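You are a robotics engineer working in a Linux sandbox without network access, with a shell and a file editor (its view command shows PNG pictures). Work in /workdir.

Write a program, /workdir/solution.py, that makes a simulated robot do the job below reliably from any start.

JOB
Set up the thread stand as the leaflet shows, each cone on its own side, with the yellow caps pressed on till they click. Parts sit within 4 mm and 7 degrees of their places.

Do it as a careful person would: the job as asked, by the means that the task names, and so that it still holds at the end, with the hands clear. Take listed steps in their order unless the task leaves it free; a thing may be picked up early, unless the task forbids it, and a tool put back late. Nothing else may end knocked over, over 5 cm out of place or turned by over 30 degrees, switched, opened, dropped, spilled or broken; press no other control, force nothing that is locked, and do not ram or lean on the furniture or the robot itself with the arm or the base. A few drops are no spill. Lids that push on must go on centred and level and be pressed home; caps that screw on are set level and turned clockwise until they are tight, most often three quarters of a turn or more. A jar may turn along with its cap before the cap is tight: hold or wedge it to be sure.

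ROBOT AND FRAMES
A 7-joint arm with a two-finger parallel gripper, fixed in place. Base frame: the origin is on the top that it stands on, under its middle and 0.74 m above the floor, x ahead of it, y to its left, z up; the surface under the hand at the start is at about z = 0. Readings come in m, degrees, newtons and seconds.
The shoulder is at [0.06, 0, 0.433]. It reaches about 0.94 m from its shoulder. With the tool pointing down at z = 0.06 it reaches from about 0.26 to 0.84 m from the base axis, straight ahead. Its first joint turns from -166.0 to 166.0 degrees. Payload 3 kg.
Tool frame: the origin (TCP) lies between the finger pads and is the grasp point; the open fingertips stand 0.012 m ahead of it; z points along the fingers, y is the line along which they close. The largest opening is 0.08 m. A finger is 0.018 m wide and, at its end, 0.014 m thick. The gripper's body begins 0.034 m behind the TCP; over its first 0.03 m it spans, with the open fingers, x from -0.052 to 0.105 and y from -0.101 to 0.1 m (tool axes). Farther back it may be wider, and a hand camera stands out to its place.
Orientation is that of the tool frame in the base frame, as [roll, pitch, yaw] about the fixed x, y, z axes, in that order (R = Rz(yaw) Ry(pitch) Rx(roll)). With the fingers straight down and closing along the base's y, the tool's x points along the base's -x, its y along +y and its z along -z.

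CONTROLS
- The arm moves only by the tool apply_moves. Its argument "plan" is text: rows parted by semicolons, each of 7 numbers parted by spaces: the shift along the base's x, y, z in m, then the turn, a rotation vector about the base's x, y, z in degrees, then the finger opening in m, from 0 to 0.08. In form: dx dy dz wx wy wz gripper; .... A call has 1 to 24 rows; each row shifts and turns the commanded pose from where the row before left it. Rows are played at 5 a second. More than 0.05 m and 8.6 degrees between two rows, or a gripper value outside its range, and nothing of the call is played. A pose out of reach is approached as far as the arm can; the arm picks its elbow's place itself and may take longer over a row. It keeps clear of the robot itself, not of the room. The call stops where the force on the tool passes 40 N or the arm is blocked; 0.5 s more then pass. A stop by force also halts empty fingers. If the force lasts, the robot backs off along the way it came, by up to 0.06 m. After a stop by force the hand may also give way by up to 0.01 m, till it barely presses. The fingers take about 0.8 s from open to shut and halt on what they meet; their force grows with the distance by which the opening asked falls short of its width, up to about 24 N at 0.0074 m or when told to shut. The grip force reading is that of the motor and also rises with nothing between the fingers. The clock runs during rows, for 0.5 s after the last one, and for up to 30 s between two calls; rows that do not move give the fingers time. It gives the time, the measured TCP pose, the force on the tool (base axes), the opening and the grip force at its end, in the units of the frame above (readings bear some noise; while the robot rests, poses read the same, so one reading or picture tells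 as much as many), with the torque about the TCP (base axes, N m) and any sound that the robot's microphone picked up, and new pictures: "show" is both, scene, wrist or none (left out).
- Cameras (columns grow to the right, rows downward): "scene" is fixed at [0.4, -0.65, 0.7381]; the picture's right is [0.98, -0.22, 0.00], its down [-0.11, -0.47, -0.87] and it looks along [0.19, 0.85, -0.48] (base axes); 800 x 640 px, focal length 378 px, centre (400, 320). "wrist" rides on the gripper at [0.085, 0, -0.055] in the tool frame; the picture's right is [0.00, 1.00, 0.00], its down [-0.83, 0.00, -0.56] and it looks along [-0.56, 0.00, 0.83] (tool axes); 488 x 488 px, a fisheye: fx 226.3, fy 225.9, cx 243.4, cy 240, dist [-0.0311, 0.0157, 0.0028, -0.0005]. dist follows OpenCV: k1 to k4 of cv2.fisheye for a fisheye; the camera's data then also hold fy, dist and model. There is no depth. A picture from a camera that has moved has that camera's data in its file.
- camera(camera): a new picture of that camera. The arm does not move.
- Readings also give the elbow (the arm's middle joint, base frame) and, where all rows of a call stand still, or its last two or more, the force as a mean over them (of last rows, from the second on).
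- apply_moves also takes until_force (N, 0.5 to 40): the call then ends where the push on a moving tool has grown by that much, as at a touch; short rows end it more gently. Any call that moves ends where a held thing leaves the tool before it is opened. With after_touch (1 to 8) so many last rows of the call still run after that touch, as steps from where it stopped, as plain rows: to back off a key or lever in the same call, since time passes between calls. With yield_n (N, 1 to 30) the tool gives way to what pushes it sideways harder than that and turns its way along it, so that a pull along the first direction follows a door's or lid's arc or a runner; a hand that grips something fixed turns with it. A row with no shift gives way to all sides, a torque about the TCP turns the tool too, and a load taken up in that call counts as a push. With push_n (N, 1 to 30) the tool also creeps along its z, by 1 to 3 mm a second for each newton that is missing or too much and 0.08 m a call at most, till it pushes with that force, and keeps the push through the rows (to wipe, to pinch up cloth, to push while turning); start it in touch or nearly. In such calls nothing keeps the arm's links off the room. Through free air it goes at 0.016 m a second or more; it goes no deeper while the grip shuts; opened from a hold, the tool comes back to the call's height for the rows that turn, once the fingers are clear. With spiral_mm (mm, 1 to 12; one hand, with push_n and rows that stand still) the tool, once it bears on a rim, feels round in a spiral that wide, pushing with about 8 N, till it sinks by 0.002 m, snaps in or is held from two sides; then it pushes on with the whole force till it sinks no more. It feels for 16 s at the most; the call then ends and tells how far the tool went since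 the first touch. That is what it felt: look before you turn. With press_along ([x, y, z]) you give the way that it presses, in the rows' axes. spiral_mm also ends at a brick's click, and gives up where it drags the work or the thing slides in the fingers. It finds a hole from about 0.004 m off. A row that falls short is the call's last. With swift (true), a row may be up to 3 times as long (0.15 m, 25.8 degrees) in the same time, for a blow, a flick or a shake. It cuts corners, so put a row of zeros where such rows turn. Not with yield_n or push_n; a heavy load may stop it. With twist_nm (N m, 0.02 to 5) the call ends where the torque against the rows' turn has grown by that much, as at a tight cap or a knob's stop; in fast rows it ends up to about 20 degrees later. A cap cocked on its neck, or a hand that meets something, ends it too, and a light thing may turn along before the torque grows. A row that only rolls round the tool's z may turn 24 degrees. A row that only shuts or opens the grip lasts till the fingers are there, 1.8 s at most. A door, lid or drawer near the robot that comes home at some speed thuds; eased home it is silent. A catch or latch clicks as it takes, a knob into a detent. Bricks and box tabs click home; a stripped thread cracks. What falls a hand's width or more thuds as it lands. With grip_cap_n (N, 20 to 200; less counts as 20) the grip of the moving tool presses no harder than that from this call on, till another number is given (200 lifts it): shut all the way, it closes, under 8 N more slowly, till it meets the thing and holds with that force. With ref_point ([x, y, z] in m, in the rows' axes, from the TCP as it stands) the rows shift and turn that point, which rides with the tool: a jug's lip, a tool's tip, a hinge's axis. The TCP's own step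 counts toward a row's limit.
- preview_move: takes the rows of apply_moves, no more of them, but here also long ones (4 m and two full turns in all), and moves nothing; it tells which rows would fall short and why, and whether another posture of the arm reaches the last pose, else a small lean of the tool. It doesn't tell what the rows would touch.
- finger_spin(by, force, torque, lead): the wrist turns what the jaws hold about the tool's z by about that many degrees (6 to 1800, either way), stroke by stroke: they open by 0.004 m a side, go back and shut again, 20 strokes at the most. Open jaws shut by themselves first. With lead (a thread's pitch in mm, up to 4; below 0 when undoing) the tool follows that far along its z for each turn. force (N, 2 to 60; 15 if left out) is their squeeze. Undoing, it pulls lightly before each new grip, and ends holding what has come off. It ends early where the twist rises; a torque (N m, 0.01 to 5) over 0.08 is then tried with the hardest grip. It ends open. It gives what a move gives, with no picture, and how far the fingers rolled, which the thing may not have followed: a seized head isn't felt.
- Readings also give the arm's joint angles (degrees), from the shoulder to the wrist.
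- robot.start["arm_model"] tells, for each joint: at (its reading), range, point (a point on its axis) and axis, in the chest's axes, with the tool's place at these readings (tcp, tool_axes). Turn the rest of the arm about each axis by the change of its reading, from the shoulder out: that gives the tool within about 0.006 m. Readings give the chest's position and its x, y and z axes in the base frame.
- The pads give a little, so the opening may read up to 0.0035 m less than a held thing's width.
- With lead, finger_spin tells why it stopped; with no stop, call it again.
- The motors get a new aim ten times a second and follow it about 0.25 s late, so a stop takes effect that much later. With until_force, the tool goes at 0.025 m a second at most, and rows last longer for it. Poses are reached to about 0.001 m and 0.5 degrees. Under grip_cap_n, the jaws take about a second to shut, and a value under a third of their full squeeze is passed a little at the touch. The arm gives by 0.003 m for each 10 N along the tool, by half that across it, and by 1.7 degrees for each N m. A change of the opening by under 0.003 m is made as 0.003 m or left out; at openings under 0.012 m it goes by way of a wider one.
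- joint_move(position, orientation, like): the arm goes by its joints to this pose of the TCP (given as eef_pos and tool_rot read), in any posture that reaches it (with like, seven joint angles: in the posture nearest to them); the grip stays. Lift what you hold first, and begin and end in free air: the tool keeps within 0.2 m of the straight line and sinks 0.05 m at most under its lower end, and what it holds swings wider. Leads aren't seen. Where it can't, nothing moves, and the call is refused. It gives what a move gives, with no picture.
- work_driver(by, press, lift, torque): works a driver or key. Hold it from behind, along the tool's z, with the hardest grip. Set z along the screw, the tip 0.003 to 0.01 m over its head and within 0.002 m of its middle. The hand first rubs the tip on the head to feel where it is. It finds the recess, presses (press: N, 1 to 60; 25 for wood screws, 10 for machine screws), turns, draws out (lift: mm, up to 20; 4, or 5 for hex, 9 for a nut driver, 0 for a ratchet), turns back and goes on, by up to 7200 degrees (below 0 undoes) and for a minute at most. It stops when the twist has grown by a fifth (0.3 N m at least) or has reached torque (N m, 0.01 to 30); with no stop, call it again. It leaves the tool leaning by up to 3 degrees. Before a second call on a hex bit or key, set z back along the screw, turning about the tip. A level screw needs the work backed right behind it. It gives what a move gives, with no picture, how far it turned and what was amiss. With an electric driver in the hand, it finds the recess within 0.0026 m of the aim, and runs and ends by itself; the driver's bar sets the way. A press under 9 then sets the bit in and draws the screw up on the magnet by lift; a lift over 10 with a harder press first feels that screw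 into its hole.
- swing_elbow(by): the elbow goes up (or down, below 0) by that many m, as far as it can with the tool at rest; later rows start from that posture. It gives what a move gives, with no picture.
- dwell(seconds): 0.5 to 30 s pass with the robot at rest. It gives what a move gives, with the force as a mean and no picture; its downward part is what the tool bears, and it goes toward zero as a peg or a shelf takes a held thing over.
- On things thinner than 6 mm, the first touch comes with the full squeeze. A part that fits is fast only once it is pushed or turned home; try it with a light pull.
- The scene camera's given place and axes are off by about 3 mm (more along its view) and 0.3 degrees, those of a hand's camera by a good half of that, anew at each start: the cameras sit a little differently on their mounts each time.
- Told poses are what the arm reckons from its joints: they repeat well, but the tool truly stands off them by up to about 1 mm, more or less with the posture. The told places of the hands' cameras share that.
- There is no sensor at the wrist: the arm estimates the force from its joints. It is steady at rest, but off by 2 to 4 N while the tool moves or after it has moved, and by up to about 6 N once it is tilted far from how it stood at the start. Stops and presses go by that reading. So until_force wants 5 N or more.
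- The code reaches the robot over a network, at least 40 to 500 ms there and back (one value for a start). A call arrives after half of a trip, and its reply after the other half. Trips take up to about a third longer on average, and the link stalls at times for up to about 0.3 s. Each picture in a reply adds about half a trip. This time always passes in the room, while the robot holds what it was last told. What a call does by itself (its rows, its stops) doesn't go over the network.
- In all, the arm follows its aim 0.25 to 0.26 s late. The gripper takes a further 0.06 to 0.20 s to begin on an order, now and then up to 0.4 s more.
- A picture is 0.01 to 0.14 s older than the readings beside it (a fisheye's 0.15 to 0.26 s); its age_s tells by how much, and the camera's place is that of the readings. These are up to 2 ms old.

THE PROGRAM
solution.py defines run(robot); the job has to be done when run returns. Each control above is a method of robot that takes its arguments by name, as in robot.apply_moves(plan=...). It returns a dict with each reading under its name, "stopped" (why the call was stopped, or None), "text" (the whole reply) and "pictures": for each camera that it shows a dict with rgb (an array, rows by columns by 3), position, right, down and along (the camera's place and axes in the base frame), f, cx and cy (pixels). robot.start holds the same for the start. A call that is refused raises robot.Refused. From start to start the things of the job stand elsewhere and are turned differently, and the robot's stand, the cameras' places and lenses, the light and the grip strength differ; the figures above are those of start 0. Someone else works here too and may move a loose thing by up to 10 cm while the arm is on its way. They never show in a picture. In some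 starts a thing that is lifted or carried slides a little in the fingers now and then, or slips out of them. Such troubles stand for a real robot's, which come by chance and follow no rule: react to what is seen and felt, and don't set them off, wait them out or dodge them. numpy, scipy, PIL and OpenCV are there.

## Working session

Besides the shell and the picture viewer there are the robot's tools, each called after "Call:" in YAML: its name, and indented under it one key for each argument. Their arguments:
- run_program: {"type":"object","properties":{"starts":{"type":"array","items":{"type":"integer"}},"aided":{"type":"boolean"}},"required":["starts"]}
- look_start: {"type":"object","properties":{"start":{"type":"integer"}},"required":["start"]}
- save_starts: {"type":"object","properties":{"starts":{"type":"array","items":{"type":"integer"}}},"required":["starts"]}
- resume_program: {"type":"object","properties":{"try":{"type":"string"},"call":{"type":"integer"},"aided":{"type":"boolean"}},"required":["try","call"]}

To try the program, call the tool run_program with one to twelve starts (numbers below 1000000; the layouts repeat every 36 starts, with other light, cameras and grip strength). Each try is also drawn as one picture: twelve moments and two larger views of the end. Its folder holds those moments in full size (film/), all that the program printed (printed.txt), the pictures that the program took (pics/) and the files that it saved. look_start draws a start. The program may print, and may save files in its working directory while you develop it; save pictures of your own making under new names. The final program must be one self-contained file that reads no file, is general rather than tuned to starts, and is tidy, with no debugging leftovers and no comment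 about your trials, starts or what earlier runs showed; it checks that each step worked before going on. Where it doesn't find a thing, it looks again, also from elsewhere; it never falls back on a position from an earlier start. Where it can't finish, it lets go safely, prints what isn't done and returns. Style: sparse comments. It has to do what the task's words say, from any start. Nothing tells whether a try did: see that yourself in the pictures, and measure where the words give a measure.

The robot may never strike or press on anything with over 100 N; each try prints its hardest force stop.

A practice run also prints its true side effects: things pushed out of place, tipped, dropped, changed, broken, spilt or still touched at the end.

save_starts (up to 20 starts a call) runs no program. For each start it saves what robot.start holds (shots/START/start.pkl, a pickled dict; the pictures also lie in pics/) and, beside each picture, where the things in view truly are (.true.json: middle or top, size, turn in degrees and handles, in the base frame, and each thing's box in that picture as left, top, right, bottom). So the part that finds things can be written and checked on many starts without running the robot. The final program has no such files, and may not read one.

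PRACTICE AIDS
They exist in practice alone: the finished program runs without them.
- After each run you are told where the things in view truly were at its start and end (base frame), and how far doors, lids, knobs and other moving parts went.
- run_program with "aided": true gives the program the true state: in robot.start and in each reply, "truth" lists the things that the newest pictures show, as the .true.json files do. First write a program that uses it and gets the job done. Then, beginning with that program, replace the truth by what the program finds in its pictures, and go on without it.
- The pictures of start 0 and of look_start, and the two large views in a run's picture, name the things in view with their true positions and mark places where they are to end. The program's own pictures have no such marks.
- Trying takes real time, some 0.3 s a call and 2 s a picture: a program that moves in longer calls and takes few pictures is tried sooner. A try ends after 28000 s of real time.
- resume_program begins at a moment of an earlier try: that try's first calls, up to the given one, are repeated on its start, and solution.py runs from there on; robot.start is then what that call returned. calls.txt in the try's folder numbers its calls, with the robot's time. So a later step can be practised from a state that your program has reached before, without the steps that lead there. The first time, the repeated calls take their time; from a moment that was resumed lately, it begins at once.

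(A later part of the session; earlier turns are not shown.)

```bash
    """Least distance from boxes in the tool frame to the points and the table, for each pose."""
    gap = (p[:, 2] - table + (R[:, 2] @ box_corners(boxes).T).min(1)).astype(np.float32)
'''
s=s.replace(old,new)
open('/workdir/src/a_arm.py','w').write(s)
s=open('/workdir/src/f_plan.py').read()
s=s.replace("hand_clearance(p + UP, R, jaws, raised + UP) + 0.001","hand_clearance(p, R, jaws, raised, -np.inf) + 0.001").replace("hand_clearance(p + UP, R, boxes, own + UP)","hand_clearance(p, R, boxes, own, -np.inf)")
s=s.replace("hand_clearance(p, R, boxes[6:], points[points[:, 2] > 0.005]) + 0.01)","hand_clearance(p, R, boxes[6:], raised, -np.inf))")
s=s.replace("    places = spots[options[:, 0]]\n","    places, raised = spots[options[:, 0]], points[points[:, 2] > 0.005]\n")
s=s.replace("""    for lean in sorted(range(-150, 151, 8), key=abs):
        lean -= 2
""","""    for lean in sorted(range(-144, 145, 8), key=abs):
""")
open('/workdir/src/f_plan.py','w').write(s)
E
rm src/f_job.py; cat > src/g_job.py <<'E'


# ---------------------------------------------------------------- the job

LEAFLET_STEPS = [("spindle", "left"), ("spindle", "right"), ("holder", "left"), ("holder", "right"),
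                 ("red cone", "left"), ("blue cone", "right"), ("cap", "left"), ("cap", "right"),
                 ("mast", "back"), ("guide", "back")]
SWEEPS = (((-60, -20, 20, 60), 0.5), ((-80, -40, 0, 40, 80), 0.42), ((-70, -35, 0, 35, 70), 0.6))
SLIDE_ON = ("holder", "red cone", "blue cone")
TOUCH = 8
# Offsets at which a part is tried on a rim, along and across the camera's line of sight.
PECKS = sorted(0.0026 * grid(range(-5, 6), range(-2, 3)) @ [[1, 0], [0.5, 0.866]], key=lambda v: norm(v * [1, 1.5]))[:19]


class Job:
    def __init__(self, robot):
        self.arm, self.scene = Arm(robot), Scene()
        self.mount = Mount(robot.start["pictures"]["wrist"], self.arm.p, self.arm.R)
        self.stacks = {site: [] for site in SITES}
        self.balance = self.load = self.hold = None
        self.match, self.misses = 0.0, 0

    @property
    def foot(self):
        return self.scene.all("foot")[0]

    def is_done(self, kind, site):
        return any(part.kind == kind for part in self.stacks[site])

    def carry(self, load):
        self.load, self.scene.held = load, load and load.kind

    # ------------------------------------------------------------ looking

    def look(self):
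        picture = self.arm.picture()
        view = View(picture, self.arm.p, self.arm.R, self.arm.width, self.mount, self.balance)
        view.carried = [self.load.out_of(self.arm.p, self.arm.R)] if self.load else []
        self.balance = view.balance
        dev.view(self, view, picture)  # dev
        return view

    def travel(self, goal):
        path = route(self.arm.q, goal, self.arm.width, self.load, self.scene.points())
        if path is None:
            raise Trouble("there is no free way for the arm")
        dev.log("travel", len(path), np.round(goal))  # dev
        dev.sabotage(self, path)  # dev
        for q in path:
            if not self.arm.swing(q):
                raise Trouble("the arm was stopped on its way")

    def look_at(self, point, distance, side=None):
        """Pictures of a point from a free place, towards that heading from it if one is given: one, or none."""
        sides = np.arange(0, 360, 30) if side is None else side + span(-30, 30, 15)
        options = grid(sides, (0, 50, -50, 180), (-15, 0, 20, 40), (1, 1.25, 1.6))
        back = rot(2, options[:, 0]) @ rot(1, 22) @ UP
        R = tool_axes(options[:, 0] + 180 + options[:, 1], options[:, 2])
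        askew = norm(back + R @ rot(1, -20) @ UP)
        cost = 8 * askew ** 2 + abs(options[:, 2]) / 25 + 3 * (options[:, 3] - 1)
        cost += 0 if side is None else abs(options[:, 0] - side) / 30
        p, R, cost = (v[askew < 0.45] for v in (point - R @ CAMERA + back * distance * options[:, 3:], R, cost))
        points = self.scene.points()
        q, strain = best_postures(p, R, points, self.arm.q)
        cost += np.where(carrying_clearance(p, R, 0.08, self.load, points) > 0.04, strain, np.inf)
        if np.isinf(cost.min()):
            return []
        self.travel(q[cost.argmin()])
        return [self.look()]

    def circle(self, point, distance):
        """Pictures of a point from three sides."""
        first = heading(self.arm.R[:, 0])
        way = 120 if self.arm.q[6] < -45 else -120
        return [view for side in (first, first - way, first + way) for view in self.look_at(point, distance, side)]

    def overview(self, bearings, radius):
        """Pictures of the table from high above."""
        views = []
        for bearing in sorted(bearings, reverse=bool(self.arm.q[0] > 0)):
            p = SHOULDER * [1, 1, 0] + rot(2, bearing) @ [radius, 0, 0.48]
            self.travel(best_postures(p[None], tool_axes(bearing, 0)[None], STAND, self.arm.q)[0][0])
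            views.append(self.look())
        return views

    def survey(self):
        """Find all things; returns the views that it took."""
        self.arm.slide(np.r_[self.arm.p[:2], max(self.arm.p[2], 0.45)])
        views = []
        for bearings, radius in SWEEPS:
            views += self.overview(bearings, radius)
            self.scene.discover(views[-len(bearings):])
            if "leaflet" in self.scene.missing():
                continue
            for tray in self.scene.all("cone tray") + self.scene.all("spindle tray"):
                close = self.look_at(tray.p + 0.03 * UP, 0.3)
                self.scene.recheck(close, tray.p)
                self.scene.discover(close)
                views += close
            if not self.scene.missing():
                break
        if {"leaflet", "foot"} & set(self.scene.missing()):
            raise Trouble("can't find the " + ", ".join(self.scene.missing()))
        return views

    def calibrate(self, views):
        """Find how the camera sits on its mount, with more pictures of the foot from all round."""
        bearing = heading(self.foot.p - SHOULDER)
        for side, distance in ((0, 0.2), (-90, 0.16), (180, 0.24), (90, 0.2)):
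            close = self.look_at(self.foot.p, distance, bearing + side)
            self.scene.relocate(self.foot, close)
            views += close
        sightings = []
        for thing in self.scene.things:
            if thing.kind not in ("leaflet", "spindle", "mast", "guide"):
                seen = [v for v in views if self.scene.shows(thing, v)]
                sightings += [(thing, seen)] if len(seen) > 1 else []
        if sightings:
            calibrate(self.mount, sightings, self.scene.things)
        for thing, seen in sightings:  # dev
            dev.found("calibrated", thing, agreement(thing, seen, self.scene.things)[0], len(seen))  # dev
        dev.log("mount", np.round(self.mount.error * np.r_[[1000] * 3, [57.3] * 3], 2))  # dev

    def verify(self, found):
        """Look closely at things that have just been found, as they may lie otherwise or be something else."""
        for thing in found:
            place = thing.middle
            views = self.circle(place, 0.18)
            if views and thing in self.scene.things:
                self.scene.lose(thing)
                self.scene.recheck(views, place)
                self.scene.discover(views, place, 0.15)

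    def search(self, kind, site):
        """Bring the scene up to date round the hand, and search the table if a part of that kind is missing."""
        place = self.arm.p * [1, 1, 0]
        views = self.circle(place, 0.32)
        self.scene.recheck(views, place)
        if kind in self.scene.missing() and norm(place - seat_on(self.foot, kind, site).p * [1, 1, 0]) < 0.12:
            if self.on_site(kind, site, views) and self.secure(kind, site, False):
                return
        before = [t.middle for t in self.scene.ghosts]
        found = self.scene.discover(views, place, 0.3)
        self.verify([t for t in found if not t.big and all(norm(t.middle - p) > 0.004 for p in before)])
        for bearings, radius in SWEEPS[1:]:
            if kind in self.scene.missing():
                self.verify([t for t in self.scene.discover(self.overview(bearings, radius), place) if not t.big])

    def watch_load(self):
        """Look again, and find how the part lies in the fingers."""
        view = self.look()
        if self.arm.width < self.hold.width / 2:
            raise Trouble(f"the {self.load.kind} slipped out")
        self.load, self.match = pose_in_hand(self.load, view, self.scene.things, self.match)
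        dev.log("load", np.round(self.load.p * 1000, 1), np.round(self.load.R[:, 2], 3), self.arm.width)  # dev
        return view

    def watch_stand(self, view):
        planned = self.foot.copy()
        seen = [self.scene.follow(t, [view]) for t in [self.foot] + [t for t in self.scene.things if t.fitted]]
        if seen[0] is False and seen.count(True) < 2 or seen.count(False) > seen.count(True) + 1 or has_moved(planned, self.foot):
            raise Trouble("the foot isn't where it was")

    # ------------------------------------------------------------ taking a part

    def fitting_plan(self, load, width, site, *without):
        points = self.scene.points(*without, *self.stacks[site][:1])
        return plan_fit(load, width, seat_on(self.foot, load.kind, site), points, self.arm.q)

    def choose(self, kind, site):
        """A grasp from which the part can be fitted, or else set down more upright. Parts by the foot go first."""
        loose = [t for t in self.scene.all(kind) if not t.fitted]
        if not loose:
            raise Trouble(f"no {kind} is in sight")

        def fit_cost(part, load, width):
            return self.fitting_plan(load, width, site, part).cost

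        def rest_cost(part, load, width):
            return plan_rest(load, width, self.scene.free_spots(part), self.scene.points(part), self.arm.q).cost

        in_the_way = [t for t in loose if norm((t.middle - self.foot.p)[:2]) < 0.13]
        for parts in filter(None, (in_the_way, loose)):
            for steepest, sequel in ((90, fit_cost), (180, rest_cost)):
                grasp = min((plan_pick(self.scene, t, steepest, sequel, self.arm.q) for t in parts), key=lambda g: g.cost)
                if np.isfinite(grasp.cost):
                    return grasp
        raise Trouble(f"the {kind} can't be gripped where it is")

    def pick(self, grasp, wary):
        """Go to a part, check that all is as planned, grip it and lift it. If wary, its neighbours are checked too."""
        arm, scene, part, hold = self.arm, self.scene, grasp.part, grasp.hold
        dev.log("pick", part.kind, "cost", round(grasp.cost, 2), "tilt", grasp.tilt, "hold", hold.point * 1000, grasp.opening, "lean", round(part.lean))  # dev
        planned, views = part.copy(), []
        arm.grip(0.08)
        self.travel(grasp.posture)
        for distance in (0.045, 0):
            views.append(self.look())
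            if scene.follow(part, views[-1:], 0.2) is False or has_moved(planned, part):
                raise Trouble(f"the {part.kind} isn't where it was")
            for other in scene.loose_near(part.middle, 0.15) if distance else []:
                if other is not part and scene.follow(other, views, 0.55) is False and wary:
                    raise Trouble(f"the {other.kind} isn't where it was")
            scene.move(part, scene.refined(part, views, 2.5)[1])
            dev.found("aim", part, 0)  # dev
            p, R, _ = (v[grasp.number] for v in grasp_poses(scene, part, hold, grasp.tilt, grasp.opening))
            arm.opening = grasp.opening
            goal = p + distance * way_out(R)
            if not arm.slide(goal, R, until_force=TOUCH) and norm(arm.p - goal) > 0.003:
                raise Trouble(f"the hand met something on its way to the {part.kind}")
        score, pose = scene.refined(part, [self.look()], 3)
        dev.found("between", pose, score)  # dev
        load = (pose if score > credible(part.kind) else part).within(arm.p, arm.R)
        arm.grip(0)
        dev.log("gripped", arm.width, "in tool", np.round(load.p * 1000, 1))  # dev
        if not -0.005 < arm.width - hold.width < 0.0015:
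            raise Trouble(f"the fingers didn't close on the {part.kind} alone")
        scene.things.remove(part)
        self.carry(centred(load, hold))
        self.hold, self.match, self.misses = hold, score, 0
        threaded = part.base is not None and part.base.kind in RODS
        if not arm.shift((0.05 + threaded * (part.base.top[2] - part.p[2] if threaded else 0)) * UP, step=0.01):
            raise Trouble(f"the {part.kind} didn't come along")

    # ------------------------------------------------------------ placing a part

    def bring(self, point, R, step=0.03):
        """Move the held part to a pose, as far as it goes without touching."""
        tool = R @ self.load.R.T
        arrived = self.arm.slide(point - tool @ self.load.p, tool, step, until_force=TOUCH)
        if self.arm.slipped:
            raise Trouble(f"the {self.load.kind} slipped out")
        return arrived

    def let_go(self):
        self.arm.relax()
        self.arm.grip(self.arm.width + 0.018)
        self.carry(None)
        self.arm.shift(0.03 * way_out(self.arm.R), step=0.015, until_force=15)
        self.arm.shift(0.06 * UP)
        self.arm.grip(0.08)

    def set_down(self):
        """Put the held part on a free spot."""
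        placing = plan_rest(self.load, self.hold.width, self.scene.free_spots(), self.scene.points(), self.arm.q)
        if np.isinf(placing.cost):
            raise Trouble(f"there is no room to put the {self.load.kind} down")
        dev.log("set down", round(placing.cost, 1), np.round(placing.pose.p, 3), round(placing.pose.lean))  # dev
        self.travel(placing.posture)
        self.bring(placing.pose.p + 0.015 * UP, placing.pose.R)
        self.bring(placing.pose.p - 0.003 * UP, placing.pose.R, 0.002)
        self.let_go()

    def mouth(self, kind, site):
        """Where the part's underside meets the socket or the rod's tip. A cone shows best where its spindle is."""
        stack = self.stacks[site]
        if not stack:
            return seat_on(self.foot, kind, site).at(FITTINGS[kind].depth * UP)
        guide = stack[-1] if kind == "cap" else stack[0]
        return guide.at((stack[0].top - guide.p)[2] * UP)

    def put(self, site):
        """Fit the held part and let it go; tells whether it was felt or heard to go home."""
        kind = self.load.kind
        self.watch_load()
        placing = self.fitting_plan(self.load, self.hold.width, site)
        dev.log("put", kind, site, "cost", round(placing.cost, 2))  # dev
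        if np.isinf(placing.cost) or self.misses >= 2:
            self.set_down()
            raise Trouble(f"the {kind} needs another grip")
        turned = self.foot.R.T @ placing.pose.R
        self.travel(placing.posture)
        self.watch_stand(self.watch_load())
        self.bring(self.mouth(kind, site) + 0.012 * UP, self.foot.R @ turned)
        view = self.watch_load()
        for thing in self.stacks[site] or [self.foot]:
            self.scene.follow(thing, [view])
        try:
            home = self.insert(site, self.foot.R @ turned)
        except Trouble:
            self.misses += 1
            raise
        self.let_go()
        return home

    def insert(self, site, R):
        """Lower the part into its place, trying nearby spots where it meets a rim."""
        arm, kind = self.arm, self.load.kind
        depth, short = FITTINGS[kind].depth, shortfall(self.load)
        seat, mouth = seat_on(self.foot, kind, site).p, self.mouth(kind, site)
        across = (R @ self.load.R.T)[:, 1]
        pecks = np.array(PECKS) @ [np.cross(across, UP), across]

        def height():
            return self.load.out_of(arm.p, arm.R).p[2] - seat[2]

        def lower(to, offset, step=0.03):
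            self.bring(seat + offset + (mouth - seat) * [1, 1, 0] * np.clip(to / depth, 0, 1) + to * UP, R, step)

        def rise(by):
            arm.shift(by * UP)

        def give_up(why):
            rise(depth + 0.03 - height())
            raise Trouble(f"the {kind} {why}")

        rim = depth
        for offset in list(pecks) + [pecks[0]]:
            lower(rim + 0.004, offset)
            lower(rim - 0.008, offset, 0.002)
            dev.log("peck", np.round(offset * 1000, 1), round(height() * 1000, 1), "of", round(depth * 1000), arm.force)  # dev
            if height() < rim - 0.0045:
                break
            rim = max(depth, height()) if height() < depth + 0.02 else rim
            rise(rim + 0.004 - height() if height() < rim + 0.002 else 0.003)
        else:
            give_up("won't go on")
        if kind == "cap":
            return self.push_till_click()
        for nudge_by in pecks[:7] * 0.4:
            lower(short or -0.004, offset + nudge_by, 0.005)
            dev.log("down", round(height() * 1000, 1), "short", round(short * 1000), arm.force)  # dev
            if height() < short + 0.004 or kind in RODS:
                return height() < short + 0.004
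            rise(0.003)
            lower(height(), offset)
        if height() > short + 0.02:
            give_up("is stuck")
        return False

    def push_till_click(self):
        clicks = self.arm.clicks
        for force in (26, 33):
            if self.arm.clicks == clicks:
                self.arm.shift(-0.016 * UP, step=0.001, until_force=force)
                dev.log("pressed", np.round(self.arm.p[2] * 1000, 1), self.arm.force, self.arm.clicks)  # dev
                self.arm.relax()
        return self.arm.clicks > clicks

    # ------------------------------------------------------------ checking a part

    def on_site(self, kind, site, views):
        """The part as the views show it on its site, at whatever height, or None."""
        part, others = seat_on(self.foot, kind, site), self.scene.things
        if kind not in RODS:
            part.p[:2] += (self.mouth(kind, site) - part.p)[:2] * (part.p[2] / (part.p[2] + FITTINGS[kind].depth))
            heights = span(0, FITTINGS[kind].depth, 0.001)
            part.p += heights[(sweep(part, views, others, heights[:, None] * UP, 0.001) - heights).argmax()] * UP
        fit(part, views, others, spread(1, 1, 2, 1.5, 1.5, 3 * bool(part.shape.symmetry)), pivot=part.middle)
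        score = agreement(part, views, others)[0]
        dev.found("on site", part, score, round((part.p[2] - FITTINGS[kind].seat) * 1000, 1))  # dev
        return part if score > credible(kind) else None

    def press_home(self, part, site):
        """Push a part down with the shut fingertips; tells whether it is home."""
        arm, seat = self.arm, seat_on(self.foot, part.kind, site)
        tips = Thing("cap", [0, 0, 0.012], DOWN)
        placing = plan_fit(tips, 0, Thing("cap", part.top, seat.R), self.scene.points(*self.stacks[site]), arm.q)
        if np.isinf(placing.cost):
            raise Trouble(f"the {part.kind} can't be reached to press it")
        self.scene.things.append(part)
        try:
            self.travel(placing.posture)
        finally:
            self.scene.things.remove(part)
        arm.grip(0)
        arm.slide(seat.top + 0.009 * UP + (part.top - seat.top) * [1, 1, 0], step=0.002, until_force=TOUCH)
        if part.kind == "cap":
            home = self.push_till_click()
        else:
            arm.shift(-0.008 * UP, step=0.001, until_force=12)
            home = abs(arm.p[2] - 0.012 - seat.top[2]) < 0.0035
        dev.log("press home", home, round((arm.p[2] - 0.012 - seat.top[2]) * 1000, 1))  # dev
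        arm.shift(0.07 * UP)
        arm.grip(0.08)
        return home

    def secure(self, kind, site, home):
        """Check that the part is on its site, and press it home unless it is known to be; tells whether it is fitted."""
        seat = seat_on(self.foot, kind, site)
        part = self.on_site(kind, site, [self.look()])
        if part is None or not home or part.p[2] > seat.p[2] + 0.004:
            views = self.circle(seat.middle, 0.2)
            self.scene.follow(self.foot, views)
            part = self.on_site(kind, site, views)
        if part is None:
            return False
        if kind in SLIDE_ON and part.p[2] > seat.p[2] + 0.005:
            part.base, part.pivot = self.stacks[site][0], None
            self.scene.add(part)
            return False
        if kind not in SLIDE_ON and not home:
            home = self.press_home(part, site)
            part = self.on_site(kind, site, [self.look()])
            if part is None or not home and (kind != "cap" or part.p[2] > seat.p[2] + 0.003):
                return False
        seat = seat_on(self.foot, kind, site)
        seat.fitted = True
        self.scene.add(seat)
        self.stacks[site].append(seat)
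        return True

    # ------------------------------------------------------------ the whole

    def back_off(self):
        self.arm.shift(np.zeros(3))
        if self.load and self.arm.width > self.hold.width / 2:
            self.arm.shift(0.02 * UP, until_force=15)
        elif self.arm.p[2] < 0.22:
            self.let_go()
        else:
            self.carry(None)
            self.arm.grip(0.08)

    def step(self, kind, site):
        for attempt in range(9):
            try:
                if attempt:
                    self.back_off()
                    self.search(kind, site)
                    if self.is_done(kind, site):
                        return True
                if not self.load:
                    self.pick(self.choose(kind, site), attempt == 0)
                if self.secure(kind, site, self.put(site)):
                    return True
                raise Trouble(f"the {kind} isn't in its place")
            except Trouble as trouble:
                print(f"{kind}, {site}: {trouble}")
                dev.log("TROUBLE", trouble, np.round(self.arm.p, 3))  # dev
        self.back_off()
        if self.load:
            self.set_down()
        return False

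    def review(self):
        """Look the stand over; parts that aren't on it any more are to be fitted again."""
        views = self.circle(self.foot.p + 0.08 * UP, 0.26)
        self.scene.relocate(self.foot, views)
        for stack in self.stacks.values():
            while stack and self.scene.follow(stack[-1], views) is False:
                self.scene.things.remove(stack.pop())

    def work(self):
        self.calibrate(self.survey())
        for _ in range(2):
            blocked = set()
            for kind, site in LEAFLET_STEPS:
                if not (self.is_done(kind, site) or site in blocked or self.step(kind, site)):
                    blocked.add(site)
            self.review()
            if blocked or all(self.is_done(*step) for step in LEAFLET_STEPS):
                break


def has_moved(before, now):
    return norm(now.middle - before.middle) > 0.01 or norm(turn_between(before.R, now.R)) > 0.15


def run(robot):
    dev.begin(robot)  # dev
    job = Job(robot)
    try:
        job.work()
    except Trouble as trouble:
        print(f"Stopped: {trouble}")
        job.back_off()
    left = [f"{kind} ({site})" for kind, site in LEAFLET_STEPS if not job.is_done(kind, site)]
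    print("Not fitted: " + ", ".join(left) if left else "The thread stand is set up.")
    dev.end(job)  # dev
E
python3 - <<'E'
s=open('/workdir/src/d_motion.py').read()
s=s.replace('''def route(start, goal, opening, load, points, margin=0.03):
    """Postures by which the arm and its load get to the goal clear of the points, or None."""
    boxes = hand_boxes(opening)

    def gaps(q):
        p, R = forward(q)[:2]
        gap = np.minimum(hand_clearance(p, R, boxes, points), np.minimum(*arm_clearance(q, points)) + 0.01)
        if load:
            gap = np.minimum(gap, hand_clearance(p + R @ load.p, R @ load.R, load.shape.box[None], points))
        return gap, p
''','''def carrying_clearance(p, R, opening, load, points):
    gap = hand_clearance(p, R, hand_boxes(opening), points)
    if load:
        gap = np.minimum(gap, hand_clearance(p + R @ load.p, R @ load.R, load.shape.box[None], points))
    return gap


def route(start, goal, opening, load, points, margin=0.03):
    """Postures by which the arm and its load get to the goal clear of the points, or None."""
    def gaps(q):
        p, R = forward(q)[:2]
        return np.minimum(carrying_clearance(p, R, opening, load, points), np.minimum(*arm_clearance(q, points)) + 0.01), p
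''')
s=s.replace('''        dev.reply(reply)  # dev
''','''        self.slipped = "left the tool" in str(reply.get("stopped"))
        dev.reply(reply)  # dev
''')
open('/workdir/src/d_motion.py','w').write(s)
s=open('/workdir/src/e_scene.py').read()
old=s[s.index("    def recheck(self"):s.index("    def upright(")]
new='''    def relocate(self, thing, views):
        """Update a tray, the foot or the leaflet, searching around if it has been moved."""
        if self.follow(thing, views, 0.4, 0.08) is False:
            others = [t for t in self.others(thing) if t.base is not thing]
            score, pose = settle(thing, views, others, 0.114, 0.006, np.arange(-45, 46, 7.5), keep=3)[0]
            dev.found("  search", pose, score)  # dev
            if score > max(self.refined(thing, views)[0] + 0.1, credible(thing.kind) + 0.05):
                self.move(thing, pose, riders=True)

    def recheck(self, views, point):
        """Update the loose things round a point; those that aren't plainly in their places count as missing again."""
        for thing in self.loose_near(point, 0.17):
            if thing.big:
                self.relocate(thing, views)
            elif self.follow(thing, views, 0.45, 0.08 if thing.kind == "guide" else 0.15) is False:
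                self.lose(thing)

'''
s=s.replace(old,new)
open('/workdir/src/e_scene.py','w').write(s)
s=open('/workdir/devhook.py').read()
s=s.replace("str(r['stopped'])[:110]","str(r['stopped'])[:200]")
s+='''
def sabotage(job,path):
    """Deliberate drops for practice, as listed in /workdir/sabotage.json: {kind: how many times}."""
    if not job.load or SAB.get(job.load.kind,0)<=0 or job.misses or getattr(job.hold,'dropped',None)==calls: return
    import inspect
    if inspect.stack()[2].function!='put': return
    SAB[job.load.kind]-=1; g=job.travel.__func__.__globals__; arm=job.arm; norm=g['norm']
    rng=np.random.default_rng(int(abs(arm.q).sum()*100)); qs=[arm.q]+path
    P=[g['forward'](q)[0] for q in qs]; L=np.r_[0,np.cumsum([norm(a-b) for a,b in zip(P,P[1:])])]
    u=rng.uniform(0.05,0.95)*L[-1]; i=np.searchsorted(L,u)-1; q=qs[i]+(qs[i+1]-qs[i])*(u-L[i])/(L[i+1]-L[i])
    for w in qs[1:i+1]+[q]: arm.swing(w)
    d=g['unit'](P[i+1]-P[i])*min(0.03,(L[i+1]-u)/2); w=arm.width
    arm.read(arm.robot.apply_moves(plan='; '.join(['%.4f %.4f %.4f 0 0 0 %.4f'%(*d,min(.08,w+.008))]*2+['0 0 0 0 0 0 %.4f'%min(.08,w+.008)]*3))); arm.aim=(arm.p,arm.R); arm.grip(0)
    log('DROP',job.load.kind,np.round(arm.p,3).tolist()); raise g['Trouble']('dropped on purpose')
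def end(job):
    log('END cpu %.0f'%(time.process_time()-t0))
'''
s=s.replace("    F=open('log.txt','w');","    global SAB\n    import json,os\n    SAB=json.load(open('/workdir/sabotage.json')) if os.path.exists('/workdir/sabotage.json') else {}\n    F=open('log.txt','w');")
s=s.replace("F=None; V=None;","SAB={}; F=None; V=None;")
s=s.replace("if len(old)>=(2 if k in('cone spindle','cone holder','spindle cap') else 1) and min(d)>.003:","if len(old)>=(2 if k in('cone spindle','cone holder','spindle cap') else 1) and min(d)>.003 and len(now)==len(old):")
open('/workdir/devhook.py','w').write(s)
E
python3 build.py; ls runs/014_start4 runs/014_start4/pics | head -20; cat tmp/t5.py | head -40
```

```text
1790 lines
runs/014_start4:
calls.txt
film
film.png
log.txt
pics
printed.txt
solution.py
views.pkl

runs/014_start4/pics:
000_scene.json
000_scene.png
000_wrist.json
000_wrist.png
003_wrist.json
003_wrist.png
006_wrist.json
006_wrist.png
009_wrist.json
exec(open('dev.py').read())
import sys
class FakeArm: q=np.array([0,0,0,120,0,60,0.])
for s in ([int(a) for a in sys.argv[1:]] or STARTS):
    d,T=start(s); j=Job.__new__(Job); j.arm=FakeArm(); j.scene=Scene(); j.scene.things=T; j.fitted={}; j.load=None
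    if j.scene.missing(): print(s,'missing',j.scene.missing())
    out=[]; t0=time.time()
    for kind,site in LEAFLET_STEPS:
        loose=[t for t in j.scene.all(kind) if not t.fitted]
        if not loose or not j.scene.all('foot'): break
        (c,q,tilt,i),part=min(((j.plan_pick(t,site),t) for t in loose),key=lambda f:f[0][0])
        if np.isinf(c): out.append(kind+':NONE'); 
        else:
            r1=route(j.arm.q,q,.08,None,j.scene.points())
            p,R=(v[i] for v in grasps(part,tilt)); load=part.within(p,R); j.scene.things.remove(part)
            q2,ok=inverse((p+.05*UP)[None],R[None],q[None]); j.arm.q=q2[0]
            c2,q3,yaw=j.plan_fit(load,site); r2=route(q2[0],q3,.03,load,j.scene.points()); j.arm.q=q3
            out.append('%s:%d/%.1f/%s%s'%(kind[:2],tilt,c,len(r1) if r1 else 'X',len(r2) if r2 else 'X'))
        seat=j.seat(kind,site); seat.fitted=True; j.fitted[kind,site]=seat; j.scene.things.append(seat)
    print(s,' '.join(out),'%.0fs'%(time.time()-t0),flush=True)
```

```bash
cd /workdir; ls; wc -l src/*.py; cat build.py; cat devhook.py
```

```text
__pycache__
build.py
cam0.py
dev.py
devhook.py
lib0.py
pics
runs
shots
solution.py
src
start0
tmp
  192 src/a_arm.py
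  195 src/b_shapes.py
  377 src/c_vision.py
  139 src/d_motion.py
  277 src/e_scene.py
  139 src/f_plan.py
  470 src/g_job.py
 1789 total
import glob,sys
s=''.join(open(f).read() for f in sorted(glob.glob('/workdir/src/*.py')))
if 'final' in sys.argv:
    s=''.join(l for l in s.splitlines(True) if not l.rstrip().endswith('# dev'))
    assert 'dev.' not in s
else:
    s="import sys; sys.path.insert(0,'/workdir'); import devhook as dev\n"+s
compile(s,'solution.py','exec'); open('/workdir/solution.py','w').write(s); print(s.count('\n'),'lines')
import pickle, time, numpy as np
KIND={'thread stand foot':'foot','cone spindle':'spindle','cone holder':'holder','red thread cone':'red cone','blue thread cone':'blue cone','guide mast':'mast','thread guide':'guide','spindle cap':'cap','thread stand leaflet':'leaflet','thread cone tray':'cone tray','spindle tray':'spindle tray'}
SAB={}; F=None; V=None; truth=[]; t=0; n=0; calls=0; known={}; t0=time.process_time()
def begin(robot):
    global F,V,n,calls,known,truth,t0
    global SAB
    import json,os
    SAB=json.load(open('/workdir/sabotage.json')) if os.path.exists('/workdir/sabotage.json') else {}
    F=open('log.txt','w'); V=open('views.pkl','wb'); n=0; calls=-1; known={}; truth=[]; t0=time.process_time()
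def log(*a):
    if F: print('%6.1f c%d'%(t,calls),*a,file=F,flush=True)
def reply(r):
    global truth,t,calls
    t=r.get('t',t); calls+=1
    if r.get('pictures') and r.get('truth') is not None: truth=r['truth']
    if r.get('stopped'): log('   stopped:',str(r['stopped'])[:200])
    for l in r.get('text','').split('\n'):
        if any(w in l for w in('sound','click','thud','heard','microphone')): log('   SOUND',l)
def view(job,v,pic):
    global n
    n+=1
    for k in {x['name'] for x in truth}:
        now=[x for x in truth if x['name']==k]
        if job.load is not None and KIND.get(k)==job.load.kind: known.pop(k,None); continue
        for x in now:
            old=known.get(k,[]); d=[np.linalg.norm(np.array(o['centre'])-x['centre']) for o in old]
            if len(old)>=(2 if k in('cone spindle','cone holder','spindle cap') else 1) and min(d)>.003 and len(now)==len(old):
                o=old[int(np.argmin(d))]; log('   MOVED',k,o['centre'],o['yaw'],'->',x['centre'],x['yaw'],'tilt',x['tilt'],'tcp',np.round(v.tool_p,3)); known[k]=[y for y in old if y is not o]+[x]
            elif not d or min(d)>.003: known[k]=old+[x]
    if V:
        pickle.dump(dict(n=n,call=calls,pic={k:x for k,x in pic.items() if k!='rgb'},p=v.tool_p,R=v.tool_R,width=job.arm.width,mount=job.mount.error.copy(),place=job.mount.place,axes=job.mount.axes,balance=v.balance,truth=truth,
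            things=[(x.kind,x.p.copy(),x.R.copy(),x.fitted) for x in job.scene.things],load=job.load and (job.load.kind,job.load.p,job.load.R)),V); V.flush()
    log('-- view',n,'tcp',np.round(v.tool_p,3),'cpu %.0f'%(time.process_time()-t0))
def found(what,th,score,*more):
    c=[x for x in truth if KIND.get(x['name'])==th.kind]; s=''
    if c:
        m=th.middle; x=min(c,key=lambda x:np.linalg.norm(np.array(x['centre'])-m)); e=(m-x['centre'])*1000
        s='err %5.1f %5.1f %5.1f'%tuple(e)
        if th.shape.symmetry: s+=' yaw %4.1f'%((np.degrees(np.arctan2(th.R[1,0],th.R[0,0]))-x['yaw']+th.shape.symmetry/2)%th.shape.symmetry-th.shape.symmetry/2)
        s+=' lean %.1f/%s'%(th.lean,x['tilt'])
    else: s='at %.0f %.0f %.0f lean %.1f'%(*(th.middle*1000),th.lean)
    log('  ',what,th.kind,'%.2f'%score,s,*more)

def sabotage(job,path):
    """Deliberate drops for practice, as listed in /workdir/sabotage.json: {kind: how many times}."""
    if not job.load or SAB.get(job.load.kind,0)<=0 or job.misses or getattr(job.hold,'dropped',None)==calls: return
    import inspect
    if inspect.stack()[2].function!='put': return
    SAB[job.load.kind]-=1; g=job.travel.__func__.__globals__; arm=job.arm; norm=g['norm']
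    rng=np.random.default_rng(int(abs(arm.q).sum()*100)); qs=[arm.q]+path
    P=[g['forward'](q)[0] for q in qs]; L=np.r_[0,np.cumsum([norm(a-b) for a,b in zip(P,P[1:])])]
    u=rng.uniform(0.05,0.95)*L[-1]; i=np.searchsorted(L,u)-1; q=qs[i]+(qs[i+1]-qs[i])*(u-L[i])/(L[i+1]-L[i])
    for w in qs[1:i+1]+[q]: arm.swing(w)
    d=g['unit'](P[i+1]-P[i])*min(0.03,(L[i+1]-u)/2); w=arm.width
    arm.read(arm.robot.apply_moves(plan='; '.join(['%.4f %.4f %.4f 0 0 0 %.4f'%(*d,min(.08,w+.008))]*2+['0 0 0 0 0 0 %.4f'%min(.08,w+.008)]*3))); arm.aim=(arm.p,arm.R); arm.grip(0)
    log('DROP',job.load.kind,np.round(arm.p,3).tolist()); raise g['Trouble']('dropped on purpose')
def end(job):
    log('END cpu %.0f'%(time.process_time()-t0))
```

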